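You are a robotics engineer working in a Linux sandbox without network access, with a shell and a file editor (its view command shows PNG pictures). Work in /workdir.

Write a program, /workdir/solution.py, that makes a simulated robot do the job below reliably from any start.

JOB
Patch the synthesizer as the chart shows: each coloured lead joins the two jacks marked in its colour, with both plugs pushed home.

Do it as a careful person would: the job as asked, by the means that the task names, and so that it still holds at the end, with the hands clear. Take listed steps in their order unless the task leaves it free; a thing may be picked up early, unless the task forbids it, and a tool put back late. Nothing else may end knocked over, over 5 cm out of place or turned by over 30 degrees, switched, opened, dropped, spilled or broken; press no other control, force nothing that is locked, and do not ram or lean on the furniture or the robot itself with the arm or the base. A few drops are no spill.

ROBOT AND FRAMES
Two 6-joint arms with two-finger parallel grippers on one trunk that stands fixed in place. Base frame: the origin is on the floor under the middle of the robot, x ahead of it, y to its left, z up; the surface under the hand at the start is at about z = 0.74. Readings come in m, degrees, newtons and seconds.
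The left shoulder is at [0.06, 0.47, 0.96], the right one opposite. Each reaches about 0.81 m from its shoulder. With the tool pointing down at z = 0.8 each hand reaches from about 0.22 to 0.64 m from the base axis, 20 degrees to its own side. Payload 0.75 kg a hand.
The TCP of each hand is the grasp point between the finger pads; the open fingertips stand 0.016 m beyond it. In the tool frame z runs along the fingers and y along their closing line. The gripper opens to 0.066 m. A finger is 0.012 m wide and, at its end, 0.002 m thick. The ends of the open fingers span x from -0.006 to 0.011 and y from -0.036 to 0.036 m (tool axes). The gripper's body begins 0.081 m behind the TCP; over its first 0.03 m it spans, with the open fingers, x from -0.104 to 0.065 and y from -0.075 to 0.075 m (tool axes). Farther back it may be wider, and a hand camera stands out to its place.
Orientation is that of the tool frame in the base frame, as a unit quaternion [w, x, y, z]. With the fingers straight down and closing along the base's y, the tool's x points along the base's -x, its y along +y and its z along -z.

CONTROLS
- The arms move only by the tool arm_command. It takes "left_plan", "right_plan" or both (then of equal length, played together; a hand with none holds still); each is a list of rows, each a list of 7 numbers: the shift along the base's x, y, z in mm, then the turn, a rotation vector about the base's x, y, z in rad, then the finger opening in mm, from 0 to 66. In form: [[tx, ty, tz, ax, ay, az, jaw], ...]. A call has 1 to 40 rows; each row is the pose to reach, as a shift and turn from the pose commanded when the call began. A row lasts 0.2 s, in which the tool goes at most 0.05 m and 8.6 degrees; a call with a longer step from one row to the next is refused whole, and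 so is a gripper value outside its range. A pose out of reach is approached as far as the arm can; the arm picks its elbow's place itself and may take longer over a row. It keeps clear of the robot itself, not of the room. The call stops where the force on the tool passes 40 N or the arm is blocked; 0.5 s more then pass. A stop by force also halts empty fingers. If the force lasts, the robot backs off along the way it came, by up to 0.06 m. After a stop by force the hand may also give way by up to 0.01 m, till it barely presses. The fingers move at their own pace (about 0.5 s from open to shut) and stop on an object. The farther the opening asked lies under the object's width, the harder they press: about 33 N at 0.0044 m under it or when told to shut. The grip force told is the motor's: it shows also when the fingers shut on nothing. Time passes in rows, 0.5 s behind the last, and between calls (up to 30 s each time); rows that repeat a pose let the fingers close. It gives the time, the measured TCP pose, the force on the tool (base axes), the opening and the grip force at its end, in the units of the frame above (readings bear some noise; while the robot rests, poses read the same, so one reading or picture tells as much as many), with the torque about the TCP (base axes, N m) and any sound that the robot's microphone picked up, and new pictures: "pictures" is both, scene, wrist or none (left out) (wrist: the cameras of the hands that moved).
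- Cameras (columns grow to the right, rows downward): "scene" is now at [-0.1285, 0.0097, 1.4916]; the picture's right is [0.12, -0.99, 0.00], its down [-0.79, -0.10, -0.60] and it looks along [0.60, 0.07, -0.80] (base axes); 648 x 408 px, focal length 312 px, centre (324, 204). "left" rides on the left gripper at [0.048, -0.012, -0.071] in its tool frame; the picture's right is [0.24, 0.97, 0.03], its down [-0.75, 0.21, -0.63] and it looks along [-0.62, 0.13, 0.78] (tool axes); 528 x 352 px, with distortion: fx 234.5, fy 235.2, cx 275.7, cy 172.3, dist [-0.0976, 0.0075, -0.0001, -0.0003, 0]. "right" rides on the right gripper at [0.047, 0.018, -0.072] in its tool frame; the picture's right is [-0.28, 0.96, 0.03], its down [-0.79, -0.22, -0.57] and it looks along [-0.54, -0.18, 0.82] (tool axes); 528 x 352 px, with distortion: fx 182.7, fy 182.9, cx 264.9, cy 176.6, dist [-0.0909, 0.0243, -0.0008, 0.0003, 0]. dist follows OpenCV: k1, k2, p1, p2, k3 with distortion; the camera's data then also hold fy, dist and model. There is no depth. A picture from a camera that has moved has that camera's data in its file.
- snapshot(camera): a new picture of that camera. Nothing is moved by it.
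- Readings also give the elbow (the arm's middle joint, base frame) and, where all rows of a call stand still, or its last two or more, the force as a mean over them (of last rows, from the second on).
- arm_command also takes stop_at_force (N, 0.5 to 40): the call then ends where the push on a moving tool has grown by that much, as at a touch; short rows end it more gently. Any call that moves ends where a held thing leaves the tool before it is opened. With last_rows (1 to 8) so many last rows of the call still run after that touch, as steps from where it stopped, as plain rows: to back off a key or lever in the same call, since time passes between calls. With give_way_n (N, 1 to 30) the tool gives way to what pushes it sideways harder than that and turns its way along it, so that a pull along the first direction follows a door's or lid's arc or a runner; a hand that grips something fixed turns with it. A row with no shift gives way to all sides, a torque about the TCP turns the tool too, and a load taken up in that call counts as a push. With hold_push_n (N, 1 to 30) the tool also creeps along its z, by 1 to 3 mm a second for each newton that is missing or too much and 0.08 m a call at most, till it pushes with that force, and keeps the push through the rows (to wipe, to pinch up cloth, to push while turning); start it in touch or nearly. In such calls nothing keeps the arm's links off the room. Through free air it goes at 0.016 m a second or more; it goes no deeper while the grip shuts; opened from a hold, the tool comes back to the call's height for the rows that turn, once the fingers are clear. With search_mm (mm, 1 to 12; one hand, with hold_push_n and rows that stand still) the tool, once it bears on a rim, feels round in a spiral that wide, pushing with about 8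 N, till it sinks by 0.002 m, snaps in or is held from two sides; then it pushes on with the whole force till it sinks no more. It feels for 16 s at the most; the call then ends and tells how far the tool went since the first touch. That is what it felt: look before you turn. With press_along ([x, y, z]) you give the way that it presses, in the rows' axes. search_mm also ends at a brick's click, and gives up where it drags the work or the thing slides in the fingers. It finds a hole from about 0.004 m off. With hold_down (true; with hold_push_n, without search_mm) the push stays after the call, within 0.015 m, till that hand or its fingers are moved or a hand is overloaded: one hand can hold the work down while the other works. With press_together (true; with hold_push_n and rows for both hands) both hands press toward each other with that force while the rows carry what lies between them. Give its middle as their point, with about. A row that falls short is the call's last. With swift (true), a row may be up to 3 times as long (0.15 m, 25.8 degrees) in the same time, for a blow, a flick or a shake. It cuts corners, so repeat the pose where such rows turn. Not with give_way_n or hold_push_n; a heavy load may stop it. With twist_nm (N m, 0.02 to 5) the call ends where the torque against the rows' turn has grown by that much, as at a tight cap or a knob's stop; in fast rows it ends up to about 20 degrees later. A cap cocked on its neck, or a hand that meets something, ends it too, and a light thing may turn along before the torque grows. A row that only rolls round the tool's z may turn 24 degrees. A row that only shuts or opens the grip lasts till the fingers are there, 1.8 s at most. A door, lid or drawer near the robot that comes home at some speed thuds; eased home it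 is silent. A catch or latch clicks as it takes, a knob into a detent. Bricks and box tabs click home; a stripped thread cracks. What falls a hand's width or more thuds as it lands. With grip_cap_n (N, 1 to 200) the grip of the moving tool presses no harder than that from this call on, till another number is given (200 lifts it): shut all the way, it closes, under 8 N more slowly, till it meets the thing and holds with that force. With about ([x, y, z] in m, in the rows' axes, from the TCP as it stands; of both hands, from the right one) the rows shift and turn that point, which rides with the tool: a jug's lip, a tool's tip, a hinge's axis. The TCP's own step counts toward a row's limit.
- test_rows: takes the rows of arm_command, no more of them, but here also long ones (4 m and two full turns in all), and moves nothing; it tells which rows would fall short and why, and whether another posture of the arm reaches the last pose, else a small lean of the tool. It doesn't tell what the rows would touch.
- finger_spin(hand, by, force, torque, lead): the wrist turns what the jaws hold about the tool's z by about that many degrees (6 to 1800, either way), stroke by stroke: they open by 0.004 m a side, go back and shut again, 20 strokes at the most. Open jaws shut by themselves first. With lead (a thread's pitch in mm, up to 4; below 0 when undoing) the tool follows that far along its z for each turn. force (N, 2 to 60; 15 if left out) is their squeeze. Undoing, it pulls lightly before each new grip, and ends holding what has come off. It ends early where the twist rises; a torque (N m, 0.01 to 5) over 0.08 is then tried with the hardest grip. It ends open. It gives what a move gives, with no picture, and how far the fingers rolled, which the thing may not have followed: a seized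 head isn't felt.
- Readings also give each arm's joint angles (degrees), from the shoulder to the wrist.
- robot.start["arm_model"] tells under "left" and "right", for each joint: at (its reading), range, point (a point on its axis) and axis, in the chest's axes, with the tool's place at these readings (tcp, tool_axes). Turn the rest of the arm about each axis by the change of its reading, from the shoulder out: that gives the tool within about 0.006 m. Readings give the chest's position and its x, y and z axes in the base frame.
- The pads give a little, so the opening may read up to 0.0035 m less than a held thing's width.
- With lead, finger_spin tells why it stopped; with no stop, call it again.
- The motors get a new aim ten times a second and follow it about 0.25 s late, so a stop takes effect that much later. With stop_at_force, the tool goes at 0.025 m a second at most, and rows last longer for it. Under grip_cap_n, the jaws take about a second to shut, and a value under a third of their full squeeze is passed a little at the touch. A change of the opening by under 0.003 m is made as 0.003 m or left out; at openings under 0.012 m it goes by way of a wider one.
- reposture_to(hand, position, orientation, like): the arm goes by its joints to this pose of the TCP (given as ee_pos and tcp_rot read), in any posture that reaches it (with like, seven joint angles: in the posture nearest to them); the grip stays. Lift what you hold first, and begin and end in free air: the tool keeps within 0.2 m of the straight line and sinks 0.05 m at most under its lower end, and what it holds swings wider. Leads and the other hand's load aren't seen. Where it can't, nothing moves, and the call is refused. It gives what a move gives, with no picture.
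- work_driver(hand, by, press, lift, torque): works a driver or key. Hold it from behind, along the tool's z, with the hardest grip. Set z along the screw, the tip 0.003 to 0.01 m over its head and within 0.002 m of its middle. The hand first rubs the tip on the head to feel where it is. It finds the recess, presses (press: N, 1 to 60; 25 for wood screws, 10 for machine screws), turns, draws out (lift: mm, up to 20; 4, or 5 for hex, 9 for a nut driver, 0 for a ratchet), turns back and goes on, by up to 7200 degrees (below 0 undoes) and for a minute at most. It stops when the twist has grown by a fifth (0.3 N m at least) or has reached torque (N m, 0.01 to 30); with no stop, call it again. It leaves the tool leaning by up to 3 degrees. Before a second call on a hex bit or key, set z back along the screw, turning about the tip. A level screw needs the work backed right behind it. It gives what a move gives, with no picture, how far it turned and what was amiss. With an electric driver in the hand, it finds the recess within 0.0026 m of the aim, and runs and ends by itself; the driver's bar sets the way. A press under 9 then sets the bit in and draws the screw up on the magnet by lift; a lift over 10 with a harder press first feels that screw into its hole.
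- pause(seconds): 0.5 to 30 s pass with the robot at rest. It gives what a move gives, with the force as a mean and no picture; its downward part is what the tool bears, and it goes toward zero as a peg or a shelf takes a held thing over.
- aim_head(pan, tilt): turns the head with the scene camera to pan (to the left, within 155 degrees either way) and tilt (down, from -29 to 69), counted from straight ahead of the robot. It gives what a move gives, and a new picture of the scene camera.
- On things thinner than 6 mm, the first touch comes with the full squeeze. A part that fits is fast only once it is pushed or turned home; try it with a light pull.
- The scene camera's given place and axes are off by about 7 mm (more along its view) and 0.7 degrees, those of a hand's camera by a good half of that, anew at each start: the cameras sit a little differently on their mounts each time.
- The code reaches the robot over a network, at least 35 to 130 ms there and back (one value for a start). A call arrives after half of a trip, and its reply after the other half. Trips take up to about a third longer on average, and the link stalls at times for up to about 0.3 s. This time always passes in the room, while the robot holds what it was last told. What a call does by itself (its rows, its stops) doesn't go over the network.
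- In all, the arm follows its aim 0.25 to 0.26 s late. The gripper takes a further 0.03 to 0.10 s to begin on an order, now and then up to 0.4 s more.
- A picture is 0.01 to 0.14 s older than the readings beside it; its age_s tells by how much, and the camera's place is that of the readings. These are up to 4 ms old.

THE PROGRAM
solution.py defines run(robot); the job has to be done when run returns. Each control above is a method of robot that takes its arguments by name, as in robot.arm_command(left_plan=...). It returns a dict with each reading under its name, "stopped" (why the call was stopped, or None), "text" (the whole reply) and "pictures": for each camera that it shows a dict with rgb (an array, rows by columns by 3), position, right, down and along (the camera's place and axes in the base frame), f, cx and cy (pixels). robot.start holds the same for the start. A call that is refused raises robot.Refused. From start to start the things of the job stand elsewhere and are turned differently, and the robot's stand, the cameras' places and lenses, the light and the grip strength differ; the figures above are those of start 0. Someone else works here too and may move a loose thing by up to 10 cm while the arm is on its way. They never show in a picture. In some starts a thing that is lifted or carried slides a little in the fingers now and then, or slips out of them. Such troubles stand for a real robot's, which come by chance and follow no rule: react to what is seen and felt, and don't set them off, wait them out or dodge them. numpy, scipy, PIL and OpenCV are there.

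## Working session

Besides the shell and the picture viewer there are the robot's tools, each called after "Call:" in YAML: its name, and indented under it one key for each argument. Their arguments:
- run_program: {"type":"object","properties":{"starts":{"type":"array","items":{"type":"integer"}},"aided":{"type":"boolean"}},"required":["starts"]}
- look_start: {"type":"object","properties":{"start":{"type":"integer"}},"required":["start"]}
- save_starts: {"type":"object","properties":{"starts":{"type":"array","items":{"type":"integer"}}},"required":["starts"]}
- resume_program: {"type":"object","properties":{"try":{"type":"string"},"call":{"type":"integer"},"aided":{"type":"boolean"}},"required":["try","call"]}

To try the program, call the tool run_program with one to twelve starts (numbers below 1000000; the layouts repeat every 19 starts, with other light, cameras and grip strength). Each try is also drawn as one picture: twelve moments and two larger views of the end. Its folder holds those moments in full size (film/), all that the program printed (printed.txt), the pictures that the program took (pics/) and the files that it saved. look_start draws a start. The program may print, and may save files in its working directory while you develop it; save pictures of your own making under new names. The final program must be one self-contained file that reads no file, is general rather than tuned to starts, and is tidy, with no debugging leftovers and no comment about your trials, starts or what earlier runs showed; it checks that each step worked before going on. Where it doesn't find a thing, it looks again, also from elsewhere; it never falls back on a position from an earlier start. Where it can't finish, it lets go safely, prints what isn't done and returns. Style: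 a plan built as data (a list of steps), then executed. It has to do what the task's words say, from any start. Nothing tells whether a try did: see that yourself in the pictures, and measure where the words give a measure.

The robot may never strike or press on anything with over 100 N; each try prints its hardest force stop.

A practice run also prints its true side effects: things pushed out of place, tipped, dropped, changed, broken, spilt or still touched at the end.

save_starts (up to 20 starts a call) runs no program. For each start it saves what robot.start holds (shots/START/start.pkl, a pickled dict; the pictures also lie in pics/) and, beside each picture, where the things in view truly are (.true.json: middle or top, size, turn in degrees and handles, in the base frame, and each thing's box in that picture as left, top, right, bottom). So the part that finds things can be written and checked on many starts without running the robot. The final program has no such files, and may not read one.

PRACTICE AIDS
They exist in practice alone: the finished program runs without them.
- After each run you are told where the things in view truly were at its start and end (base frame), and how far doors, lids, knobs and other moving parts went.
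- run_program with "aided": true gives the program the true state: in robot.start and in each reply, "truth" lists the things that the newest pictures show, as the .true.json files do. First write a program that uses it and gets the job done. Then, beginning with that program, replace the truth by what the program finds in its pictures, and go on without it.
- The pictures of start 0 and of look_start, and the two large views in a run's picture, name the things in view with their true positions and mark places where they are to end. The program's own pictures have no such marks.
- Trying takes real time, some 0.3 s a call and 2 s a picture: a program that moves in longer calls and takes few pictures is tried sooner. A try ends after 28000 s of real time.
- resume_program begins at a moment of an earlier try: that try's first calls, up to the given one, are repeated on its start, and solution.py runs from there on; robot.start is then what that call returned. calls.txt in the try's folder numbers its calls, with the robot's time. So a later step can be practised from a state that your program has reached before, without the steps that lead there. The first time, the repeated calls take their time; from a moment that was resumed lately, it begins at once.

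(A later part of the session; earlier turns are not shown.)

```bash
cd /workdir && cat src/chart.py src/plug.py src/arm.py
```

```text
# ---------------------------------------------------------------------------------------------- the chart
# Its frame: origin amid its lower edge, x up its face, y to the left, z out of its face; nominal measures.

CHART_HEIGHT, CHART_SIDE, CHART_SLOPE = 0.283, 0.2, np.radians(60)
DOTS = np.array([[0.180 - 0.042 * row, (3.5 - column) * 0.0383, 0.0] for row in range(ROWS) for column in range(COLUMNS)])


def chart_drawing(points):
    """How dark and how colourful a chart is at points of its frame, whatever patch it shows."""
    def patch(low, high):
        return box_gap(points[..., :2], low, high) < 0

    dark = 0.55 * patch([0.259, -0.157], [0.277, 0.189]) + 0.25 * patch([0.074, -0.159], [0.254, 0.159])
    dark += 0.2 * patch([0.238, -0.15], [0.248, 0.15])
    vivid = np.zeros_like(dark)
    for place in DOTS:
        vivid += 0.7 * (length(points - place) < 0.009)
        dark += 0.2 * patch(place[:2] + [0.012, -0.011], place[:2] + [0.02, 0.011])
    for key in sheet(np.array([0.057, 0.033]), np.array([0.181, 0.051, -0.078])).reshape(-1, 3)[:, :2]:
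        vivid += patch(key - 0.0095, key + 0.0095)
        dark += 0.3 * patch(key - [0.009, 0.08], key + [0.009, -0.014])
    return np.dstack([dark + 0.4 * vivid, vivid]).astype(np.float32)


def find_chart(view, tint, table):
    """The chart's pose, its size factor and how well it matched, from a picture of the head."""
    step = 0.004
    rgb = view.rgb * tint.gain
    layers = np.dstack([-np.log(rgb.mean(axis=2) + 60), 1.5 * length(chroma(rgb))]).astype(np.float32)
    points = sheet(np.arange(0.022, 0.282, step), np.arange(-49, 50) * step)
    drawing = cv2.GaussianBlur(chart_drawing(points), (0, 0), 0.7)

    def standing(x, y, yaw):
        return pose(about(Z, yaw) @ about(Y, -CHART_SLOPE), vector(x, y, table + 0.003))

    def match(x, yaw, size=1.07):
        plane = apply(standing(x, 0, yaw), sheet(np.arange(-0.01, 0.315, step), np.arange(-135, 161) * step) * size)
        score = cv2.matchTemplate(sample(layers, view.project(plane)), drawing, cv2.TM_CCOEFF_NORMED)
        i, j = np.unravel_index(np.argmax(score), score.shape)
        foot = plane[i, j + 49] - 0.022 * size * standing(x, 0, yaw)[:3, 0]
        return score[i, j], *view.on_plane(view.project(foot), UP * (table + 0.003))[:2], yaw

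    def mismatch(values):
        charts = standing(*values.T[:3])
        charts[:, :3, :3] *= values[:, 3, None, None]
        seen, drawn = sample(layers, view.project(apply(charts, points.reshape(-1, 3)[::2]))), drawing.reshape(-1, 2)[::2]
        return -unit((seen - seen.mean(axis=1, keepdims=True)).reshape(len(values), -1)) @ unit((drawn - drawn.mean(axis=0)).ravel())

    rough = sorted(match(x, yaw) for x in np.arange(0.45, 0.95, 0.035) for yaw in np.radians(np.arange(-36, 37, 4)))
    values, cost = minimise(mismatch, [[*place[1:], size] for place in rough[-3:] for size in (1.0, 1.07, 1.14)],
                            [0.008, 0.005, 0.03, 0.035], 400, 12)
    return standing(*values[:3]), values[3], -cost


def read_chart(view, chart, size):
    """The two jacks of each colour as {colour: (jack, jack)}, or None if the dots are not plain to see."""
    def colours(points):
        near = sheet(np.linspace(-0.0025, 0.0025, 3), np.linspace(-0.0025, 0.0025, 3)).reshape(-1, 3)
        return sample(view.rgb, view.project(apply(chart, (points[:, None] + near) * size))).mean(axis=1)

    ground = np.median(colours(DOTS[:COLUMNS] + [0.04, 0, 0]), axis=0)
    dots = colours(DOTS) / ground
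    seen = np.column_stack([chroma(dots * 150), 1.5 * dots.max(axis=1) * (length(chroma(dots * 150)) < 0.12)])
    shades = np.array([[*shade, 1.95 * (name == "white")] for name, shade in PALETTE.items()] + [[0, 0, 1.2]])
    slots = np.r_[np.repeat(np.arange(len(PALETTE)), 2), [len(PALETTE)] * len(DOTS)]
    gaps = length(seen[:, None] - shades[slots])
    kinds = slots[linear_sum_assignment(gaps ** 2)[1]]
    pairs = {name: tuple(np.nonzero(kinds == kind)[0].tolist()) for kind, name in enumerate(PALETTE) if kind in kinds}
    plain = length(seen - shades[kinds]).max() < 0.3 and all(len(pair) == 2 for pair in pairs.values())
    return pairs if pairs and plain else None


# A plug's frame has its origin in the body's front face and z toward the tip; nominal measures.
PIN_LENGTH, PIN_RADIUS, BODY_LENGTH, BODY_RADIUS, TAIL_LENGTH = 0.028, 0.003, 0.0255, 0.00665, 0.0365
CABLE_RADIUS, CABLE_LENGTH = 0.0021, 0.308
BODY_MIDDLE = np.array([0.0, 0.0, -BODY_LENGTH / 2])
LYING = np.array([0.02, 0.15, 0.001, 0.003, 0.003])    # doubt about a plug that lies flat with its x upward
SIDE, FRONT, REAR = 0, 1, -1
WHOLE, BODY_ONLY, FRONT_ONLY, ENDS_ONLY = (0, 0), (0.001, 1), (-1, -0.007), (-0.022, -0.003)    # the stretch left out


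def contour_marks():
    """Places on a plug's outline: (along the axis, radius, kind, sine of the angle round it, is coloured)."""
    marks = [(s, BODY_RADIUS, SIDE, 1, 1) for s in np.linspace(0.002 - BODY_LENGTH, -0.002, 8)]
    marks += [(-BODY_LENGTH - s, 0.00425 - 0.13 * s, SIDE, 1, 1) for s in (0.005, 0.007, 0.009)]
    marks += [(0, BODY_RADIUS, FRONT, sine, 1) for sine in (0.1, 0.3, 0.62, 0.72, 0.82)]
    marks += [(-BODY_LENGTH, BODY_RADIUS, REAR, sine, 1) for sine in (0.76, 0.84)]
    marks += [(s, PIN_RADIUS, SIDE, 1, 0) for s in np.linspace(0.009, PIN_LENGTH - 0.003, 6)]
    marks += [(PIN_LENGTH, 0.0018, FRONT, sine, 0) for sine in (0.15, 0.45)]
    return np.vstack([marks, np.array(marks) * [1, 1, 1, -1, 1]])


MARKS = contour_marks()
COLOURED, TIP = MARKS[:, 4] > 0, MARKS[:, 0] == PIN_LENGTH
PINCHED = np.abs(MARKS[:, 0] + 0.01) < 0.009                         # hidden by the fingers that hold the body
SHADED = 0.8 * ((MARKS[:, 0] == 0) & (np.abs(MARKS[:, 3]) > 0.5))    # the front face may be too dark to show its colour


def outline(eye, points, axes, size, marks):
    """For plugs seen from `eye`: the marks' places and their outward directions across the line of sight."""
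    along, radius, kind, sine = marks[:, 0] * size, marks[:, 1] * size, marks[:, 2], marks[:, 3]
    to_eye = eye - points
    height = np.sum(to_eye * axes, axis=1, keepdims=True)
    near = to_eye - height * axes
    distance = np.maximum(np.linalg.norm(near, axis=1, keepdims=True), 0.01)
    near = near / distance
    near_rim = (kind * (along - height) > 0) | ((along == 0) & (np.abs(sine) < 0.5))
    cosine = np.where(kind == SIDE, radius / distance, np.sqrt(1 - sine ** 2) * np.where(near_rim, 1, -1))
    sine = np.sign(sine) * np.sqrt(1 - cosine ** 2)
    near, across, axes = near[:, None], np.cross(axes, near)[:, None], axes[:, None]
    radial = cosine[..., None] * near + sine[..., None] * across
    places = points[:, None] + along[:, None] * axes + radius[:, None] * radial
    sight = places - eye
    rim = unit(np.sum(sight * radial, -1, keepdims=True) * axes - np.sum(sight * axes, -1, keepdims=True) * radial)
    rim *= np.sign(np.sum(rim * axes, -1, keepdims=True)) * kind[:, None]
    return places, np.where((kind == SIDE)[:, None], radial, rim)


def varied(plug, changes):
    """Places and axes of a plug after (tilt to x, tilt to y, shift x, y, z) in its own frame, about its body."""
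    tilt = length(changes[:, :2])[:, None]
    axes = np.hstack([changes[:, :2] * np.sinc(tilt / np.pi), np.cos(tilt)]) @ plug[:3, :3].T
    return apply(plug, changes[:, 2:] + BODY_MIDDLE) - axes * BODY_MIDDLE[2], axes


def varied_pose(plug, change):
    points, axes = varied(plug, change[None])
    return pose(frame(axes[0], plug[:3, 0]), points[0])


class Shot:
    """A view made ready for finding the plugs of one colour by the part of them that shows."""

    def __init__(self, view, tint, colour, size, part=WHOLE, favour=1):
        self.view, self.tint, self.size, self.colour, self.part = view, tint, size, colour, part
        self.image = cv2.GaussianBlur(view.rgb.astype(np.float32), (0, 0), 0.7)
        self.like = tint.likeness(self.image, colour, favour)
        self.layers = np.dstack([np.sqrt(self.image + 10), self.like])
        down, right = np.gradient(self.layers[..., :3], axis=(0, 1))
        energy = dot(right, right) + dot(down, down)
        self.grain = (np.dstack([dot(right, right) - dot(down, down), 2 * dot(right, down)])
                      / (0.7 * energy + 0.5 * cv2.GaussianBlur(energy, (0, 0), 1.5) + 0.05)[..., None])

    def shows(self, stations):
        return (stations <= self.part[0]) | (stations >= self.part[1])

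    def scores(self, points, axes):
        """From 0 to 1: how much of each plug's outline is an edge, with the lead's colour inside the body."""
        def core(*stations):
            stations = np.array(stations)[self.shows(np.array(stations)), None] * self.size
            return sample(self.like, self.view.project(points[:, None] + stations * axes[:, None])).mean(axis=1)

        some = np.nonzero(self.shows(MARKS[:, 0]))[0][1::2]
        places, outward = outline(self.view.eye, points, axes, self.size, MARKS[some])
        step = np.maximum(0.0016, 1.2 * length(points - self.view.eye) / self.view.f[0])[:, None, None]
        inner, outer = (sample(self.layers, self.view.project(places + way * step * outward)) for way in (-1, 1))
        contrast = np.sum((inner[..., :3] - outer[..., :3]) ** 2, axis=-1)
        contrast = contrast / (contrast + 0.7)
        border = contrast if self.colour == "white" else 0.25 * contrast + 0.75 * (1 - outer[..., 3])
        body = (np.maximum(inner[..., 3], SHADED[some]) * border)[:, COLOURED[some]].mean(axis=1)
        body = (0.75 * body + 0.25) * core(-0.033, -0.028, -0.02, -0.012, -0.005)
        if self.part is BODY_ONLY:
            return body
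        pin = 0.5 * contrast[:, ~(COLOURED | TIP)[some]].mean(axis=1) + 0.5 * contrast[:, TIP[some]].mean(axis=1)
        bare = 1 - 0.3 * core(0.012, 0.018, 0.024) * (self.colour != "white")
        return body * bare * (1 + (pin - 0.8) * (0.8 if self.part is FRONT_ONLY else 0.2))

    def merits(self, points, axes):
        """The scores, weighted by how exactly edges run along each outline."""
        some = np.nonzero(self.shows(MARKS[:, 0]) & ~(PINCHED & (self.part is BODY_ONLY)))[0]
        places, outward = outline(self.view.eye, points, axes, self.size, MARKS[some])
        pixels = self.view.project(places)
        right, down = np.moveaxis(unit(self.view.project(places + 0.001 * outward) - pixels), -1, 0)
        along = dot(sample(self.grain, pixels), np.stack([right ** 2 - down ** 2, 2 * right * down], -1))
        sharpness = np.average(along, axis=1, weights=1 + 0.5 * ~COLOURED[some])
        return self.scores(points, axes) * (1 + (sharpness - 0.5) * (1.5 if self.colour == "white" else 0.6))

    def edges(self, plug, reach):
        """Edges near the outline: places, outward directions, how far out each lies, a pixel's size there, trust."""
        places, outward = (a[0] for a in outline(self.view.eye, plug[None, :3, 3], plug[None, :3, 2], self.size, MARKS))
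        pixels = self.view.project(places)
        normals = self.view.project(places + 0.001 * outward) - pixels
        scale = 0.001 / (np.linalg.norm(normals, axis=1) + 1e-6)
        offsets = np.arange(-14, 15) * 0.5
        lines = sample(np.dstack([self.image, self.like]), pixels[:, None] + offsets[:, None] * unit(normals)[:, None])
        slope = np.linalg.norm(lines[:, 5:-3, :3] - lines[:, 3:-5, :3], axis=-1)
        inner = np.maximum(lines[:, :-8, 3], SHADED[:, None])
        outer = lines[:, 8:, 3] * (0.3 if self.colour == "white" else 0.9)
        fitting = np.where(COLOURED[:, None], inner * (1 - outer), 0.5)
        peaks = (slope > np.roll(slope, 1, axis=1)) & (slope >= np.roll(slope, -1, axis=1))
        merit = peaks * fitting * slope ** 2 / (slope ** 2 + 100) * np.exp(-0.5 * (offsets[4:-4] / reach) ** 2)
        rows, best = np.arange(len(MARKS)), 1 + np.argmax(merit[:, 1:-1], axis=1)
        found = offsets[4 + best] + 0.5 * vertex(slope[rows, best - 1], slope[rows, best], slope[rows, best + 1])
        seen = self.view.inside(pixels, 5) & (self.view.depth(places) > 0.02) & self.shows(MARKS[:, 0])
        return places, outward, found * scale, scale, merit[rows, best] * seen * ~(PINCHED & (self.part is BODY_ONLY))


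def search_plug(shots, guess, spread):
    """The change to a guessed plug pose that best matches the shots; `spread` is the guess's doubt."""
    def merit(changes):
        return np.mean([shot.merits(*varied(guess, changes)) for shot in shots], axis=0) - 0.008 * length(changes / spread) ** 2

    dice, eye = np.random.default_rng(0), apply(inverse(guess), shots[0].view.eye)
    changes = dice.normal(size=(6000 if max(spread[2:]) > 0.01 else 1200, 5)) * spread * 1.3
    merits, step = merit(changes), np.minimum(spread, [0.15, 0.15, 0.002, 0.002, 0.002])
    for count, shrink in zip((40, 30, 20, 14, 10, 6, 3, 2), np.geomspace(0.8, 0.15, 8)):
        moves = dice.normal(size=(count, 320 // count, 5)) * step * shrink
        changes = changes[np.argsort(-merits)[:count], None]
        moves[..., 2:] += unit(changes[..., 2:] - eye) * dice.normal(size=moves[..., :1].shape) * min(spread[2:]) * shrink * 1.5
        moves[:, 0] = 0
        merits = merit((changes + moves).reshape(-1, 5)).reshape(count, -1)
        changes, merits = (changes + moves)[np.arange(count), merits.argmax(axis=1)], merits.max(axis=1)
    return changes[np.argmax(merits)]


def refine_plug(shots, guess, spread, change, slack=0.001):
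    """Fit the outline to the edges. All shots but the first may be out of place by `slack`."""
    doubt = np.r_[spread, np.tile([0.25, slack, slack, slack], len(shots))]
    doubt[6:9] = 1e-6
    values = np.r_[change, np.zeros(4 * len(shots))]
    plug, shifts = varied_pose(guess, change), np.random.default_rng(0).normal(size=(200, 3)) * 1.5
    for first, shot in zip(range(10, len(values), 4), shots[1:]):
        merit = shot.scores(plug[:3, 3] + shifts * slack, np.tile(plug[:3, 2], (len(shifts), 1))) - 0.015 * dot(shifts, shifts)
        values[first:first + 3] = shifts[np.argmax(merit)] * slack
    for reach in (3.0, 3.0, 2.0, 2.0, 1.3, 1.0, 1.0):
        plug = varied_pose(guess, values[:5])
        axis = plug[:3, 2]
        spins = np.cross(axis, varied(guess, values[:5] + 1e-4 * np.eye(5)[:2])[1]) / 1e-4
        firmness, pull = np.diag(doubt ** -2.0), -values / doubt ** 2
        for first, shot in zip(range(5, len(values), 4), shots):
            shown = shifted(plug, values[first + 1:first + 4])
            places, outward, miss, scale, trust = shot.edges(shown, reach)
            slope = np.zeros((len(MARKS), len(values)))
            slope[:, :2], slope[:, 2:5] = np.cross(places - apply(shown, BODY_MIDDLE), outward) @ spins.T, outward @ guess[:3, :3]
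            slope[:, first], slope[:, first + 1:first + 4] = scale * COLOURED, outward
            miss = miss - values[first] * slope[:, first]
            trust = trust * (COLOURED | TIP | (reach < 1.5) | (shot.part is not WHOLE))
            weight = trust / (0.4 * scale) ** 2 / (1 + (miss / scale / (0.5 * reach)) ** 2)
            firmness, pull = firmness + slope.T * weight @ slope, pull + slope.T * weight @ miss
        values = values + np.linalg.solve(firmness, pull)
    return varied_pose(guess, values[:5])


def find_plug(shots, guess, spread, slack=0.001):
    """The pose of the plug near a guess, and how well each shot shows it."""
    spread = np.asarray(spread, float)
    plug = refine_plug(shots, guess, spread, search_plug(shots[:1] if slack > 0.002 else shots, guess, spread), slack)
    return plug, [float(shot.scores(plug[None, :3, 3], plug[None, :3, 2])[0]) for shot in shots]


# ---------------------------------------------------------------------------------------------- the arms

STIFFNESS = np.array([45.0, 215.0, 220.0, 55.0, 88.0, 15.0])     # N m per rad that a joint lags its aim
STICTION = np.radians([0.31, 0.53, 0.39, 0.09, 0.07, 0.27])       # lag at which a joint begins to move
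SAG = np.array([0.0, 0.64, 0.62, 0.73, 0.78, 0.0])               # share of the arm's weight that makes it sag
WIDE = 66.0


class Arm:
    """One arm: where it truly is, what it holds, and the aims that bring its soft, sticky joints to a place."""

    def __init__(self, hand, start):
        self.hand, self.side = hand, 1 if hand == "left" else -1
        self.kin = Kinematics(start["arm_model"][hand], pose(np.array(start["chest axes"]).T, start["chest position"]))
        self.offset, self.way, self.lag_error = np.zeros(6), np.zeros(6), np.zeros((2, 6))
        self.jaw, self.tint = WIDE, Tint()
        self.hold, self.held = None, None    # the kind of hold on a plug, and that plug's pose in the tool's frame
        self.picture = start["pictures"][hand]
        self.update(start)
        self.told_mount = self.mount = inverse(self.kin.forward(self.reading)) @ View(self.picture).told
        self.guess_aim()

    def update(self, reply):
        joints = self.kin.read(reply[self.hand + "_joint angles"])
        tool = self.kin.forward(joints)
        axes, pivots = self.kin.axes(joints)
        slope = np.cross(axes, tool[:3, 3] - pivots).T
        self.reading = joints + np.linalg.pinv(slope, 0.05) @ (reply[self.hand + "_ee_pos"] - tool[:3, 3])
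        self.opening = reply[self.hand + "_opening"]

    def guess_aim(self):
        self.aim, self.aim_known = self.kin.forward(self.reading), False

    @property
    def q(self):
        return self.reading + self.offset

    @property
    def tool(self):
        return self.kin.forward(self.q)

    @property
    def view(self):
        return View(self.picture, self.tool @ self.mount)

    def lag(self, q, way):
        """How far the aim has to lie beyond q for joints that arrive there going this way (-1, 0, 1)."""
        learnt = (self.lag_error[0] * (1 - way) + self.lag_error[1] * (1 + way)) / 2
        return -SAG * self.kin.weight(q) / STIFFNESS + way * STICTION + learnt

    def straight(self, *tools):
        """Joint angles along straight lines through tool poses."""
        path = [self.q]
        for tool in tools:
            first = self.kin.forward(path[-1])
            change = np.r_[rotvec(tool[:3, :3] @ first[:3, :3].T), tool[:3, 3] - first[:3, 3]]
            count = 1 + int(max(length(change[:3]) / 0.1, length(change[3:]) / 0.015))
            path.extend(self.kin.solve(nudged(first, np.outer(np.arange(1, count + 1) / count, change))))
        if self.kin.leeway(np.array(path[1:])).min() < -0.1 or np.abs(np.diff(path, axis=0)).max() > 1.0:
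            raise Trouble("the %s arm cannot go straight there" % self.hand)
        return path[1:]

    def aims(self, path, loads):
        """The poses to command for joint angles and added joint torques."""
        aims, last = [], self.q
        for q, load in zip(path, loads):
            moving = np.abs(q - last) > 0.0012
            self.way = np.where(moving, np.sign(q - last), self.way if aims else 0.0)
            last = np.where(moving, q, last)
            aims.append(self.kin.forward(q - self.offset + self.lag(q, self.way) + load / STIFFNESS))
        return aims

    def row(self, aim):
        return np.r_[(aim[:3, 3] - self.aim[:3, 3]) * 1000, rotvec(aim[:3, :3] @ self.aim[:3, :3].T), self.jaw].tolist()

    def learn_lag(self, goal):
        """After a free move, take up what the joints that moved fell short by."""
        short = goal - self.q
        for joint in np.nonzero((self.way != 0) & (np.abs(short) < 0.025))[0]:
            self.lag_error[int(self.way[joint] > 0), joint] += 0.08 * short[joint]
        self.lag_error = np.clip(self.lag_error, -0.015, 0.015)


class Rig:
    """Both arms and the head, with what is known of the room."""

    def __init__(self, robot):
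        self.robot, self.reply = robot, robot.start
        self.arms = [Arm(hand, robot.start) for hand in ("left", "right")]
        self.head_picture, self.head_error, self.head_tint = robot.start["pictures"]["scene"], pose(), Tint()
        self.room, self.snapped = None, False

    def call(self, control, **arguments):
        try:
            self.reply = getattr(self.robot, control)(**arguments)
        except self.robot.Refused as refusal:
            raise Trouble("%s was refused: %s" % (control, refusal))
        for arm in self.arms:
            arm.update(self.reply)
        self.snapped |= "snap" in str(self.reply.get("heard"))
        return self.reply

    def other(self, arm):
        return self.arms[arm is self.arms[0]]

    @property
    def scene(self):
        view = View(self.head_picture)
        return view.at(view.told @ self.head_error)

    def look_round(self):
        self.head_picture = self.robot.snapshot(camera="scene")["pictures"]["scene"]
        return self.scene

    def look(self, arm):
        arm.picture = self.robot.snapshot(camera=arm.hand)["pictures"][arm.hand]
        return arm.view

    def shot(self, arm, colour, part=WHOLE, favour=KNOWN):
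        return Shot(self.look(arm), arm.tint, colour, self.room.size, part, favour)

    def fix_aim(self, arm):
        """In free air: give the arm an aim in absolute terms, so that it is known exactly."""
        if not arm.aim_known:
            aim = arm.kin.forward(arm.reading + arm.lag(arm.q, np.zeros(6)))
            self.call("reposture_to", hand=arm.hand, position=aim[:3, 3].tolist(),
                      orientation=np.roll(Rotation.from_matrix(aim[:3, :3]).as_quat(), 1).tolist(),
                      like=list(self.reply[arm.hand + "_joint angles"]))
            arm.aim, arm.aim_known = aim, True

    def command(self, aims):
        """Send one aim a row to each of the given arms."""
        plans = {arm.hand + "_plan": [arm.row(aim) for aim in aims[arm]] for arm in aims}
        steps = np.diff(list(plans.values()), axis=1, prepend=0)
        reply = self.call("arm_command", swift=bool(np.any((length(steps[..., :3]) > 48) | (length(steps[..., 3:6]) > 0.145))), **plans)
        for arm in aims:
            arm.aim = aims[arm][-1]
            if reply["stopped"]:
                arm.guess_aim()
        if reply["stopped"]:
            raise Trouble("a move was stopped: %s" % reply["stopped"])

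    def play(self, paths, loads=0.0):
        """Take arms through one set of joint angles a row."""
        count = max(len(path) for path in paths.values())
        for first in range(0, count, 40):
            part = slice(first, first + 40)
            self.command({arm: arm.aims(path[part], np.broadcast_to(loads, (count, 6))[part]) for arm, path in paths.items()})

    def move(self, paths, speed=0.2, free=True):
        """Take arms along equally many joint waypoints, easing in and out; `speed` is the top speed in m/s."""
        corners = np.array([np.vstack([arm.q, path]) for arm, path in paths.items()]).swapaxes(0, 1)
        dense = np.vstack([corners[:1]] + [np.linspace(a, b, 2 + int(np.abs(b - a).max() / 0.1))[1:]
                                           for a, b in zip(corners, corners[1:])]).swapaxes(0, 1)
        steps = np.diff([arm.kin.forward(joints) for arm, joints in zip(paths, dense)], axis=1)
        spin = min(0.55, 0.15 + 4 * speed)
        clock = np.r_[0, np.cumsum(1e-6 + np.max([length(steps[..., :3, 3]) / speed,
                                                  length(length(steps[..., :3, :3])) / np.sqrt(2) / spin,
                                                  np.abs(np.diff(dense, axis=1)).max(axis=2) / (1.3 * spin)], axis=(0, 1)))]
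        count = int(np.ceil(clock[-1] / 0.2)) + 2
        pace = np.minimum(1, np.minimum(np.arange(1, count + 1) / 2, np.arange(count, 0, -1) / 3 - 0.2))
        times = np.cumsum(pace) / pace.sum() * clock[-1]
        self.play({arm: np.column_stack([np.interp(times, clock, joint) for joint in joints.T])
                   for arm, joints in zip(paths, dense)})
        for arm, path in paths.items():
            if free and arm.aim_known:
                arm.learn_lag(path[-1])

    def go(self, arm, *tools, speed=0.06, free=True):
        self.move({arm: arm.straight(*tools)}, speed, free)

    def grip(self, arm, jaw):
        arm.jaw = float(jaw)
        self.command({arm: [arm.aim]})
```

```bash
cd /workdir && cat src/room.py src/calib.py src/pick.py
```

```text
# ---------------------------------------------------------------------------------------------- keeping clear

def finger_balls():
    """Balls that fill a shut finger: x, y, z, radius."""
    balls = []
    for back in (0.001, 0.005, 0.011, 0.019, 0.03, 0.044, 0.06):
        radius = 0.001 + 0.125 * back
        for x in np.linspace(-0.002 - 0.535 * back + radius, 0.008 + 0.293 * back - radius, 3):
            balls.append((x, 0.25 * back, 0.016 - back, radius))
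    return np.array(balls)


FINGER = finger_balls()
ROUGH_FINGER = np.array([(3, 2, 8, 8), (0, 7, -12, 16), (-4, 14, -45, 28)]) / 1000
HAND = np.array([(49, 0, -72, 22), (30, 0, -95, 20), (-45, 0, -108, 24), (-82, 0, -107, 29), (0, 0, -135, 35),
                 (0, 0, -170, 32)] + [(0, y, -100, 27) for y in (-54, -18, 18, 54)]) / 1000
PLUG_BALLS = np.array([(0, 0, -19, 6.6), (0, 0, -6, 6.6), (0, 0, 11, 3), (0, 0, 25, 3)]) / 1000
PLATFORM_EDGE, PLATFORM_TOP, WALLS = 0.20, 0.835, 0.66
CABLE_BEND, ARCH_HEIGHT = 0.022, 0.065


def arm_balls(arm, q, jaw, rough):
    """Centres, radii and wished clearances of balls that fill an arm from the elbow on; if rough, with its plug."""
    elbow, wrist, tool = arm.kin.chain(q)
    finger, hand = (ROUGH_FINGER if rough else FINGER) + [0, jaw / 2000, 0, 0], HAND.copy()
    hand[:2, 1] = arm.mount[1, 3]
    local = np.vstack([finger, finger * [1, -1, 1, 1], hand])
    if rough and arm.hold:
        local = np.vstack([local, np.column_stack([apply(arm.held, PLUG_BALLS[:, :3]), PLUG_BALLS[:, 3]])])
    forearm = wrist[:, None] + np.linspace(0, 0.8, 5)[:, None] * (elbow - wrist)[:, None]
    wished = np.clip(0.0025 - 0.11 * local[:, 2], 0.001, 0.015)
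    return np.hstack([apply(tool, local[:, :3]), forearm]), np.r_[local[:, 3], [0.038] * 5], np.r_[wished, [0.015] * 5]


def hanging(plug, size):
    """Points along a lead that hangs from a plug; the last two are the other plug's front face and tip."""
    tail = -plug[..., :3, 2]
    along = np.r_[0.02, 0.045, 0.07, 0.1, 0.14, 0.18, 0.22, 0.26, CABLE_LENGTH + np.cumsum([0, TAIL_LENGTH, PIN_LENGTH]) * size]
    first = np.arccos(np.clip(-tail[..., 2:], -1, 1))
    angle = 4 * np.arctan(np.tan(first / 4) * np.exp(-along / CABLE_BEND))
    out = 2 * CABLE_BEND * (np.sin(first / 2) - np.sin(angle / 2))
    drop = along - 2 * CABLE_BEND * (np.cos(angle / 2) - np.cos(first / 2))
    return (apply(plug, -UP * TAIL_LENGTH * size)[..., None, :]
            + out[..., None] * unit(tail * LEVEL)[..., None, :] - drop[..., None] * UP)


def slack(plug, mate, size):
    """How much cable is to spare between the two plugs of a lead."""
    chord = apply(mate, -UP * TAIL_LENGTH * size) - apply(plug, -UP * TAIL_LENGTH * size)
    bends = sum(1 - np.sqrt(0.501 - 0.5 * dot(unit(chord), axis)) for axis in (plug[..., :3, 2], -mate[..., :3, 2]))
    return CABLE_LENGTH - length(chord) - 2 * CABLE_BEND * bends


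def spanning(plug, mate, size):
    """Points between which the cable runs from one held plug to the other: taut, and sagging."""
    share = np.linspace(0.1, 0.9, 7)[:, None]
    first, last = (apply(end, -UP * (TAIL_LENGTH * size + CABLE_BEND))[..., None, :] for end in (plug, mate))
    taut = first + share * (last - first)
    return np.hstack([taut, taut - UP * share * (1 - share) * np.sqrt(np.maximum(slack(plug, mate, size), 0))[:, None, None]])


def least_share(points, radii, wished, others, other_radii, other_wished):
    """The least clearance between two sets of balls, as a share of the wished one."""
    squares = dot(points, points)[..., None] + dot(others, others)[:, None] - 2 * points @ others.swapaxes(1, 2)
    return ((np.sqrt(np.abs(squares)) - np.add.outer(radii, other_radii)) / np.add.outer(wished, other_wished)).min(axis=(1, 2))


def nearness(share):
    """The cost of a clearance that is this share of the wished one."""
    return 4 * np.clip(1 - share, 0, 1) ** 2 + 25 * np.log1p(np.maximum(0.3 - share, 0))


class Room:
    """The synthesizer with the plugs in it, the chart and the table."""

    def __init__(self, panel, size):
        self.panel, self.size = panel, size
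        self.chart, self.chart_size = None, 1.0
        self.seated = {}    # jack: colour
        self.anchor = None  # the jack that already holds the lead at hand

    @property
    def table(self):
        return self.panel[2, 3] - CASE_HEIGHT * self.size

    @property
    def jacks(self):
        return apply(self.panel, JACKS * self.size)

    def home(self, jack, forward=0.0):
        """The pose of a plug that is pushed home."""
        return pose(leaning(forward, 0), self.jacks[jack])

    def from_plugs(self, points):
        """Level distance from points to the nearest seated plug."""
        if not self.seated:
            return np.ones(points.shape[:-1])
        places, points = self.jacks[list(self.seated), :2], points[..., :2]
        return np.sqrt(np.abs(dot(points, points) + (dot(places, places) - 2 * points @ places.T).min(axis=-1)))

    def gap(self, points):
        """Distance from points to the nearest hard thing but the table."""
        local = apply(inverse(self.panel), points) / self.size
        case = box_gap(local, [CASE_FRONT, -CASE_SIDE, -1], [CASE_BACK, CASE_SIDE, 0])
        knobs = box_gap(local, KNOBS[-1] - [0.01, 0.01, 1], KNOBS[0] + [0.01, 0.01, 0.02])
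        plugs = box_gap(np.stack([self.from_plugs(points) / self.size, local[..., 2]], -1), -1, [BODY_RADIUS, 0.03])
        chart = box_gap(apply(inverse(self.chart), points) / self.chart_size, [0, -CHART_SIDE, -0.1], [CHART_HEIGHT, CHART_SIDE, 0])
        platform = box_gap(points[..., ::2], -1, [PLATFORM_EDGE, PLATFORM_TOP])
        return np.min([self.size * np.min([case, knobs, plugs], axis=0), chart, platform, WALLS - np.abs(points[..., 1])], axis=0)

    def arch_gap(self, points):
        """Distance from points to the space that the cables of the seated plugs may fill."""
        return np.maximum(self.from_plugs(points) - 0.04, points[..., 2] - self.panel[2, 3] - ARCH_HEIGHT * self.size)

    def shows_table(self, eye, points, panel_too):
        """Which points on the table are not hidden from an eye by the chart (or the synthesizer)."""
        def crossing(plane, size):
            start, ends = apply(inverse(plane), eye), apply(inverse(plane), points)
            return (start + (ends - start) * start[2] / (start[2] - ends[..., 2:]))[..., :2] / size

        clear = box_gap(crossing(self.chart, self.chart_size), [0, -CHART_SIDE], [CHART_HEIGHT, CHART_SIDE]) > 0.003
        case = box_gap(crossing(self.panel, self.size), [CASE_FRONT - 0.03, -CASE_SIDE], [CASE_BACK, CASE_SIDE]) < 0
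        return clear & ~(case & panel_too)


def arm_crowding(room, arm, q, jaw, wary=0.0):
    """How near rows of joint angles bring an arm to its limits and to things; `wary` (m) wishes more room."""
    points, radii, wished = arm_balls(arm, q, jaw, wary)
    gaps = np.minimum(room.gap(points), points[..., 2] - room.table) - radii
    bulk = slice(0 if wary else 2 * len(FINGER), None)
    return (arm.kin.strain(q) + nearness((gaps / (wished + wary)).min(axis=1))
            + excess((radii[bulk] - room.arch_gap(points[:, bulk])).max(axis=1), -wary / 2, 0.025))


def crowding(rig, postures, jaws=None, wary=0.0, fixed=None):
    """The same for postures {arm: joint angles}, with the lead and with the other arm, which stays (or is at `fixed`)."""
    room, cost, shapes, tools = rig.room, 0.0, {}, {}
    for arm in rig.arms:
        q = np.atleast_2d(postures.get(arm, arm.q if fixed is None else fixed))
        jaw = (jaws or {}).get(arm, max(arm.jaw, arm.opening * 1000))
        points, radii, wished = arm_balls(arm, q, jaw, wary)
        shapes[arm], tools[arm] = (points, radii, wished + 0.001 + wary / 2), arm.kin.forward(q)
        if arm in postures:
            cost = cost + arm_crowding(room, arm, q, jaw, wary)
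    if np.min(length(shapes[rig.arms[0]][0][:, 0] - shapes[rig.arms[1]][0][:, 0])) < 0.45:
        cost = cost + nearness(least_share(*shapes[rig.arms[0]], *shapes[rig.arms[1]]))
    plugs = {arm: tools[arm] @ arm.held for arm in rig.arms if arm.hold}
    ends = list(plugs.values()) + ([] if room.anchor is None else [room.home(room.anchor)])
    if len(ends) > 1:
        cable = spanning(*ends[:2], room.size)
        snag = sum(excess(-length(cable - apply(tools[arm], arm.mount[:3, 3])[:, None]).min(axis=1), -0.075, 0.015) for arm in rig.arms)
        return cost + snag + excess(-slack(*ends[:2], room.size), -0.025, 0.02)
    for arm, plug in plugs.items():
        lead = hanging(plug, room.size)
        lead[..., 2] = np.maximum(lead[..., 2], room.table)
        gaps, cable = np.minimum(room.gap(lead), room.arch_gap(lead)).min(axis=1), lead[:, :None if wary else -3]
        cost = cost + (arm in postures) * np.log1p(excess(-gaps, -0.02 - wary / 2, 0.012))
        cost = cost + 0.3 * nearness(least_share(cable, [CABLE_RADIUS], [0.008], *shapes[rig.other(arm)]))
    return cost


def travel(rig, goals, speed=0.2):
    """Take arms to joint angles {arm: angles} together, on a curve that keeps clear of things."""
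    arms, share = list(goals), np.linspace(0, 1, 19)[1:, None]
    bows = np.hstack([3 * share * (1 - share) ** 2, 3 * share ** 2 * (1 - share)])

    def curves(values):
        bulges = values.reshape(-1, len(arms), 2, 6)
        return {arm: arm.q + share * (goals[arm] - arm.q) + bows @ bulges[:, i] for i, arm in enumerate(arms)}

    def along(values, wary=0.02):
        return crowding(rig, {arm: q.reshape(-1, 6) for arm, q in curves(values).items()}, wary=wary).reshape(len(values), -1)

    values = np.zeros(12 * len(arms))
    costs = along(values[None])[0]
    if np.any(costs > 1 + np.maximum(costs[0] * (1 - 4 * share[:, 0] ** 2), costs[-1] * (1 - 4 * (1 - share[:, 0]) ** 2))):
        values = minimise(lambda v: along(v).mean(axis=1) + 0.25 * dot(v, v), values, [0.3] * len(values), 150, 7)[0]
        if along(values[None], 0.0).max() > 20 + crowding(rig, {arm: arm.q for arm in arms})[0]:
            raise Trouble("there is no clear way for the %s arm" % arms[0].hand)
    rig.move({arm: q[0] for arm, q in curves(values[None]).items()}, speed)


def parked(arm):
    return arm.kin.solve(pose(leaning(-0.2 * arm.side, 0.35), [0.37, 0.42 * arm.side, 1.12]))


# ---------------------------------------------------------------------------------------------- surveying

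class Survey:
    """Finds the panel's place and size, with the errors of the joints and the cameras, from sightings of the jacks."""
    SPREAD = np.r_[0.05, 0.02, 0.02, 0.02, 0.05,
                   np.tile(np.r_[0.02, 0.007, 0.01, 0.04, 0.04, 0.04, [0.006] * 3, 0.003, 0.003, 0.008], 2),
                   [0.01] * 3, 0.006, 0.006, 0.015]
    PART = {"left": slice(5, 17), "right": slice(17, 29), "scene": slice(29, 35)}
    NOISE = np.diag(np.repeat([0.0016, 0.0006], 3) ** 2)

    def __init__(self, rig):
        self.rig, self.rough = rig, (rig.room.panel, rig.room.size)
        self.values, self.sightings = np.zeros(len(self.SPREAD)), []

    def add(self, arm, doubt):
        """Keep what the newest picture of a hand, or of the head if arm is None, shows of the jacks."""
        room = self.rig.room
        seen = sight_panel(arm.view if arm else self.rig.scene, room.panel, room.size, doubt)
        if seen is None or len(seen[1]) < 7:
            return False
        (arm.tint if arm else self.rig.head_tint).learn(seen[0], room.panel, room.size)
        view, _, spread = fit_camera(seen[0], room.jacks[seen[1]], seen[2], (0.3, 0.3), 0.15)
        weight = np.linalg.inv(np.linalg.cholesky(spread + (self.NOISE if arm else 0)))
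        place = inverse(room.panel) @ view.place
        place[:3, 3] /= room.size
        self.sightings.append((arm, arm.reading if arm else view.told, place, weight))
        return True

    def placed(self, values):
        return nudged(self.rough[0], np.r_[0, 0, values[:4]]), self.rough[1] * (1 + values[4])

    def misfits(self, values):
        panel, size = self.placed(values)
        out = []
        for arm, reading, place, weight in self.sightings:
            error = values[self.PART[arm.hand if arm else "scene"]]
            model = arm.kin.forward(reading + error[:6]) @ arm.told_mount if arm else reading
            model = model @ pose(turn(error[-6:-3]), error[-3:])
            seen = panel @ pose(place[:3, :3], place[:3, 3] * size)
            out.append(weight @ np.r_[cv2.Rodrigues(seen[:3, :3] @ model[:3, :3].T)[0][:, 0], seen[:3, 3] - model[:3, 3]])
        return np.array(out)

    def solve(self):
        """Set the rig by all sightings so far; gives how badly each of them fits."""
        for tolerance in (100, 15, 6, 6):
            misfit = self.misfits(self.values)
            trust = 1 / (1 + (length(misfit)[:, None] / tolerance) ** 2)
            slope = np.array([((self.misfits(self.values + step) - misfit) * trust).ravel() / 0.02
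                              for step in np.diag(self.SPREAD) * 0.02]).T
            self.values = self.values - self.SPREAD * np.linalg.solve(
                slope.T @ slope + np.eye(len(self.values)), slope.T @ (misfit * trust).ravel() + self.values / self.SPREAD)
        self.rig.room.panel, self.rig.room.size = self.placed(self.values)
        for arm in self.rig.arms:
            error = self.values[self.PART[arm.hand]]
            arm.offset, arm.mount = error[:6], arm.told_mount @ pose(turn(error[6:9]), error[9:])
        error = self.values[self.PART["scene"]]
        self.rig.head_error = pose(turn(error[:3]), error[3:])
        return length(self.misfits(self.values))


# Tool poses for viewing the panel: ahead of, beside and above its middle, heading inward and tilt (degrees).
SURVEY_POSES = [(-0.09, 0.20, 0.17, 60, 15), (-0.10, 0.10, 0.12, 30, 10), (-0.12, 0.10, 0.11, -25, 25),
                (-0.06, 0.07, 0.13, -10, 55), (-0.05, 0.00, 0.12, 15, 45), (-0.04, 0.10, 0.11, 45, 20),
                (-0.02, 0.15, 0.13, 85, 45), (0.00, 0.20, 0.12, 110, 15), (-0.06, 0.17, 0.14, 75, -20),
                (-0.10, 0.12, 0.16, 0, -25), (-0.15, 0.22, 0.10, 45, 10)]
HEAD_AIMS = [(5, 48), (15, 40), (-8, 42), (20, 55)]


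def survey_room(rig):
    """Find the panel from the head, then measure it and each arm's errors with the hand cameras."""
    for arm in rig.arms:
        rig.fix_aim(arm)
    rig.move({arm: [parked(arm)] for arm in rig.arms})
    for pan, tilt in HEAD_AIMS:
        rig.head_picture = rig.call("aim_head", pan=pan, tilt=tilt)["pictures"]["scene"]
        panel, size, score = find_panel(rig.scene)
        rig.room = Room(panel, size)
        survey = Survey(rig)
        if score > 0.5 and survey.add(None, (0.02, 0.01)):
            break
    else:
        raise Trouble("the synthesizer was not found")
    for arm in rig.arms:
        count = 0
        for x, y, z, inward, tilt in SURVEY_POSES:
            axes = leaning(bearing(panel[:3, 0]) - arm.side * np.radians(inward), np.radians(tilt))
            spot = apply(panel, [x, y * arm.side, z])
            spot[0] = max(spot[0], PLATFORM_EDGE + 0.09)
            postures = arm.kin.solve(pose(axes, spot + np.outer([0, 0.03, 0.06, 0.09], unit((arm.kin.shoulder - spot) * LEVEL))))
            for q in postures[arm.kin.leeway(postures).min(axis=1) > 0][:1]:
                rig.move({arm: [q]})
                rig.grip(arm, WIDE)
                rig.look(arm)
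                count += survey.add(arm, np.array([0.06, 0.014]) / np.sqrt(1 + 2 * count))
                survey.solve()
        rig.move({arm: [parked(arm)]})
        if count < 6:
            raise Trouble("the %s camera does not see the jacks" % arm.hand)


def study_chart(rig):
    """Find the chart and read it: {colour: (jack, jack)}. Two pictures from the head have to agree."""
    room, readings = rig.room, []
    for pan, tilt in HEAD_AIMS[1::-1] + HEAD_AIMS[::-1]:
        rig.head_picture = rig.call("aim_head", pan=pan, tilt=tilt)["pictures"]["scene"]
        room.chart, room.chart_size, score = find_chart(rig.scene, rig.head_tint, room.table)
        pairs = score > 0.45 and read_chart(rig.scene, room.chart, room.chart_size)
        if pairs and pairs in readings:
            return pairs
        readings.append(pairs)
    raise Trouble("the chart could not be read")


# ---------------------------------------------------------------------------------------------- picking a plug up

# Ways to hold a plug: where along it, how far beyond the TCP, the opening before (mm) and the width held.
Hold = namedtuple("Hold", "station depth jaw width")
BY_PIN = Hold(0.020, 0.009, 38.0, 2 * PIN_RADIUS)      # to hand it over
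BY_BODY = Hold(-0.013, 0.009, 28.0, 2 * BODY_RADIUS)   # crosswise, as it is lifted from the table
READY = Hold(-0.016, 0.009, 28.0, 2 * BODY_RADIUS)     # along the fingers, to plug it in
Pick = namedtuple("Pick", "cost arm hold plug tool entry jaw")
SCAN_SPOTS = [(x, y * side) for x, y in ((0.04, 0.28), (-0.12, 0.28), (0.2, 0.3), (0.0, 0.09), (-0.13, 0.09), (0.16, 0.1))
              for side in (1, -1)]


def grasp(plug, hold, slant, short=0.0):
    """The tool pose for a hold from the plug's x side, fingers `slant` off its axis, stopping `short` of it."""
    axes = about(Y, -slant)
    return plug @ pose(axes, vector(short, 0, hold.station) - axes @ [0.002, 0, hold.depth])


def centred(held, hold):
    """A plug's pose in the tool's frame once the fingers have drawn it into their middle plane."""
    axes = about(Y, np.arctan2(held[0, 2], held[2, 2]))
    return pose(axes, apply(held, UP * hold.station) * [1, 0, 1] - axes[:, 2] * hold.station)


def grips(arm, hold, size):
    return -0.0032 < arm.opening - hold.width * size < 0.0015


def close_on(rig, arm, hold, plug, away):
    """Shut the fingers on a plug; if they miss it, draw back along `away`."""
    rig.grip(arm, 0)
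    if not grips(arm, hold, rig.room.size):
        rig.grip(arm, 1000 * hold.width + 10)
        rig.go(arm, shifted(arm.tool, away * 0.05))
        raise Trouble("the %s hand missed the plug" % arm.hand)
    arm.hold, arm.held = hold, centred(inverse(arm.tool) @ plug, hold)


def let_go(rig, arm, jaw):
    arm.hold = None
    rig.grip(arm, jaw)


def overlook(rig):
    """Take the arms aside and see from the head where the synthesizer and the chart are now."""
    room = rig.room
    travel(rig, {arm: parked(arm) for arm in rig.arms})
    view = rig.look_round()
    panel, _, score = find_panel(view, room.panel[2, 3], [room.size])
    if score > 0.35 and length(apply(panel, JACKS) - apply(room.panel, JACKS)).max() > 0.01:
        room.panel = panel
    seen = sight_panel(view, room.panel, room.size, (0.01, 0.01))
    if seen and len(seen[1]) >= 6:
        was, now = room.jacks[seen[1]], view.on_plane(seen[2], room.panel[:3, 3])
        arms, others = was - was.mean(axis=0), now - now.mean(axis=0)
        spin = about(Z, np.cross(arms, others)[:, 2].sum() / dot(arms, others).sum())
        room.panel = pose(spin, now.mean(axis=0) - spin @ was.mean(axis=0)) @ room.panel
    chart, size, score = find_chart(view, rig.head_tint, room.table)
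    if score > 0.45:
        room.chart, room.chart_size = chart, size


def thick_spots(room, shot, centre, reach, least, off_panel):
    """Places as high as a lying plug where a shot shows the lead's colour as thick as a plug, the plainest first."""
    step = 0.002
    points = centre * LEVEL + sheet(np.arange(-reach[0], reach[0], step), np.arange(-reach[1], reach[1], step),
                                    room.table + BODY_RADIUS * room.size)
    top = sample(shot.like, shot.view.project(points)) * (shot.view.depth(points) > 0)
    top = cv2.morphologyEx(top, cv2.MORPH_TOPHAT, np.ones((18, 18)))
    strength = cv2.GaussianBlur(top, (0, 0), 0.004 / step) - cv2.GaussianBlur(top, (0, 0), 0.013 / step)
    strength *= room.shows_table(shot.view.eye, points, off_panel)
    if room.anchor is not None:
        strength *= length(np.cross(unit(points - shot.view.eye), apply(room.home(room.anchor), BODY_MIDDLE) - shot.view.eye)) > 0.014
    peaks = (strength >= cv2.dilate(strength, np.ones((7, 7)))) & (strength > least)
    return points[peaks][np.argsort(-strength[peaks])]


def loose_plugs(room, shots, centre):
    """The plugs that the shots show near a place, as [(pose, score)], best first."""
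    dice, found = np.random.default_rng(0), []

    def fitted(middles, axes, spread):
        points = middles + axes * BODY_LENGTH * 0.55
        best = np.argmax(np.mean([shot.scores(points, axes) for shot in shots], axis=0))
        plug, scores = find_plug(shots, pose(frame(axes[best], UP), points[best]), spread)
        return plug, float(np.mean(scores))

    for shot in shots:
        for spot in thick_spots(room, shot, centre, (0.13, 0.13), 0.33, shot.colour == "white" and room.gap(centre) > 0.012)[:6]:
            sight = unit(shot.view.eye - spot)
            if any(length(np.cross(apply(plug, BODY_MIDDLE) - spot, sight)) < 0.006 for plug, score in found if score > 0.6):
                continue
            plug, score = fitted(spot + dice.normal(size=(500, 3)) * LEVEL * 0.004, heading(dice.uniform(0, 7, 500)), LYING)
            found.append((plug, score))
            if score < 0.7:
                middles = spot + sight / sight[2] * dice.uniform(0, 0.13, (4000, 1))
                plug, other = fitted(middles, unit(dice.normal(size=(4000, 3))), [0.2, 0.2, 0.004, 0.004, 0.004])
                if other > score + 0.1:
                    found[-1] = plug, other
    found.sort(key=lambda entry: -entry[1])
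    return [entry for i, entry in enumerate(found) if entry[1] > 0.45 and all(
        length(apply(entry[0], BODY_MIDDLE) - apply(better[0], BODY_MIDDLE)) > 0.011 for better in found[:i])]


def view_spot(rig, arm, spot, colour, aside):
    """A close shot of a place, from `aside` (rad) of the line to the arm's shoulder."""
    outward = bearing(spot - arm.kin.shoulder)
    eye = spot + 0.19 * unit(UP - 0.42 * heading(outward + aside))

    def tools(v):
        axes = turn(v[..., :3] * LEVEL) @ leaning(v[..., 2], 0)
        return pose(axes, spot - axes[..., 2] * v[..., 3:])

    def cost(v):
        return (crowding(rig, {arm: arm.kin.solve(tools(v))}, wary=0.02) + (v[:, 2] - outward) ** 2
                + (length(apply(tools(v), arm.mount[:3, 3]) - eye) / 0.025) ** 2)

    arm.jaw = WIDE
    travel(rig, {arm: arm.kin.solve(tools(feasible(cost, [0, 0, outward, 0.115], [0.25, 0.25, 0.4, 0.015], 200)))})
    return rig.shot(arm, colour, favour=1)


def feasible(cost, centres, spread, count=600, rounds=8):
    values, least = minimise(cost, centres, spread, count, rounds)
    if least > 60:
        raise Trouble("no posture of the arms was found")
    return values


def plan_picks(rig, arm, hold, plug, shots):
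    """Ways for an arm to take a loose plug: straight down, or down where it is thin and then along it, parting its neighbours."""
    usual, thin = [1.4, 0, 0, 0, 0.0015], [(station - hold.station, 12.5) for station in (0.018, -0.042)]
    clutter = [(shot.view, shot.tint.likeness(shot.image, None)) for shot in shots]

    def tools(v):
        slant, roll, twist, along, short = v.T
        pivot = UP * hold.station
        return grasp(plug @ pose(about(Z, roll) @ about(X, twist), pivot + vector(0, 0, along)) @ pose(position=-pivot), hold, slant, short)

    def cost(v):
        def crowded(along, short, opening):
            return crowding(rig, {arm: arm.kin.solve(tools(v + [0, 0, 0, along, short]))}, {arm: opening})

        landing = apply(tools(v + [0, 0, 0, entry, 0]), tread)
        litter = np.min([sample(image, view.project(landing), 1) for view, image in clutter], axis=0)
        return (np.maximum(crowded(0, 0, max(jaw, 1000 * hold.width + 6)), crowded(entry, 0, jaw) + 1.5 if entry else 0)
                + 0.5 * crowded(entry, 0.045, hold.jaw) + 15 * litter.mean(axis=1) + 1.5 * (jaw < 13)
                + np.sum(((v - usual) / [0.45, 0.15, 0.03 if entry else 0.3, 0.003, 0.0015]) ** 2, axis=1))

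    for entry, jaw in [(0, 1000 * hold.width + 10)] + [way for way in thin if abs(way[0]) < 0.04]:
        tread = sheet(np.linspace(-0.004, 0.01, 5), np.outer([-1, 1], jaw / 2000 + np.array([-0.001, 0.001, 0.003])).ravel(),
                      hold.depth + 0.002).reshape(-1, 3)
        values, least = minimise(cost, usual, [0.4, 0.15, 0.03 if entry else 0.3, 0.002, 0.001], 300)
        yield Pick(least, arm, hold, plug, tools(values), entry, jaw)
        if least < 3:
            return


def search_lead(rig, colour, worker):
    """Look for a loose plug of a lead, first where the head sees its colour, and choose how to take it."""
    room, best, seen = rig.room, None, []
    shot = Shot(rig.scene, rig.head_tint, colour, room.size)
    spots = list(thick_spots(room, shot, vector(0.53, 0, 0), (0.34, 0.6), 0.22, colour == "white")[:4])
    for number, spot in enumerate(spots + [apply(room.panel, vector(x, y, 0.007 - CASE_HEIGHT)) for x, y in SCAN_SPOTS]):
        if best and best.cost < (8 if number < len(spots) else 40):
            break
        on_top = rig.scene.on_plane(rig.scene.project(spot), room.panel[:3, 3]) if number < len(spots) else spot + UP * CASE_HEIGHT
        spot = on_top if room.gap(on_top) < 0.008 else spot
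        if any(length(spot - other) < 0.05 for other in seen):
            continue
        seen.append(spot)
        looker = min(rig.arms, key=lambda arm: length(spot - arm.kin.shoulder))
        if length(rig.other(looker).tool[:3, 3] - spot) < 0.35:
            travel(rig, {rig.other(looker): parked(rig.other(looker))})
        shots = [view_spot(rig, looker, spot, colour, aside) for aside in (-0.8, 0.8)]
        for plug, score in loose_plugs(room, shots, spot)[:2]:
            for arm in [arm for arm in rig.arms if length(plug[:3, 3] - arm.kin.shoulder) < 0.78]:
                for pick in plan_picks(rig, arm, BY_BODY if arm is worker else BY_PIN, plug, shots):
                    pick = pick._replace(cost=pick.cost + excess(-score, -0.8, 0.08) + 2 * (arm is worker))
                    best = pick if best is None or pick.cost < best.cost else best
    if best is None or best.cost > 80:
        raise Trouble("no %s plug was found that can be picked up" % colour)
    return best


def pick_up(rig, colour, worker):
    """Lift a loose plug of a lead: the working hand takes its body, the other hand its pin."""
    overlook(rig)
    _, arm, hold, plug, tool, entry, jaw = search_lead(rig, colour, worker)
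    if length(rig.other(arm).tool[:3, 3] - plug[:3, 3]) < 0.35:
        travel(rig, {rig.other(arm): parked(rig.other(arm))})
    relative, away = inverse(plug) @ tool, unit(np.cross(tool[:3, 1], plug[:3, 2]))
    arm.jaw = hold.jaw + 6
    travel(rig, {arm: arm.kin.solve(shifted(tool, away * 0.045))})
    for short in (0.03, 0.014):
        rig.go(arm, shifted(plug @ relative, away * short))
        plug, scores = find_plug([rig.shot(arm, colour)], plug, [0.02, 0.05, 0.0007, 0.002, 0.002])
        if scores[0] < 0.4:
            raise Trouble("the %s plug is no longer where it was seen" % colour)
    arm.jaw, landing = jaw, shifted(plug @ relative, plug[:3, 2] * entry)
    rig.go(arm, shifted(landing, away * 0.014))
    rig.go(arm, landing, speed=0.03, free=False)
    if abs(entry) > 0.005:
        rig.grip(arm, 1000 * hold.width + 7)
        rig.go(arm, plug @ relative, speed=0.03, free=False)
    if dot((arm.tool - plug @ relative)[:3, 3], away) > 0.006:
        rig.grip(arm, arm.jaw + 14)
        rig.go(arm, shifted(arm.tool, away * 0.045))
        raise Trouble("something lies in the way of the %s plug" % colour)
    close_on(rig, arm, hold, plug, away)
    rig.go(arm, shifted(arm.tool, away * 0.045))
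```

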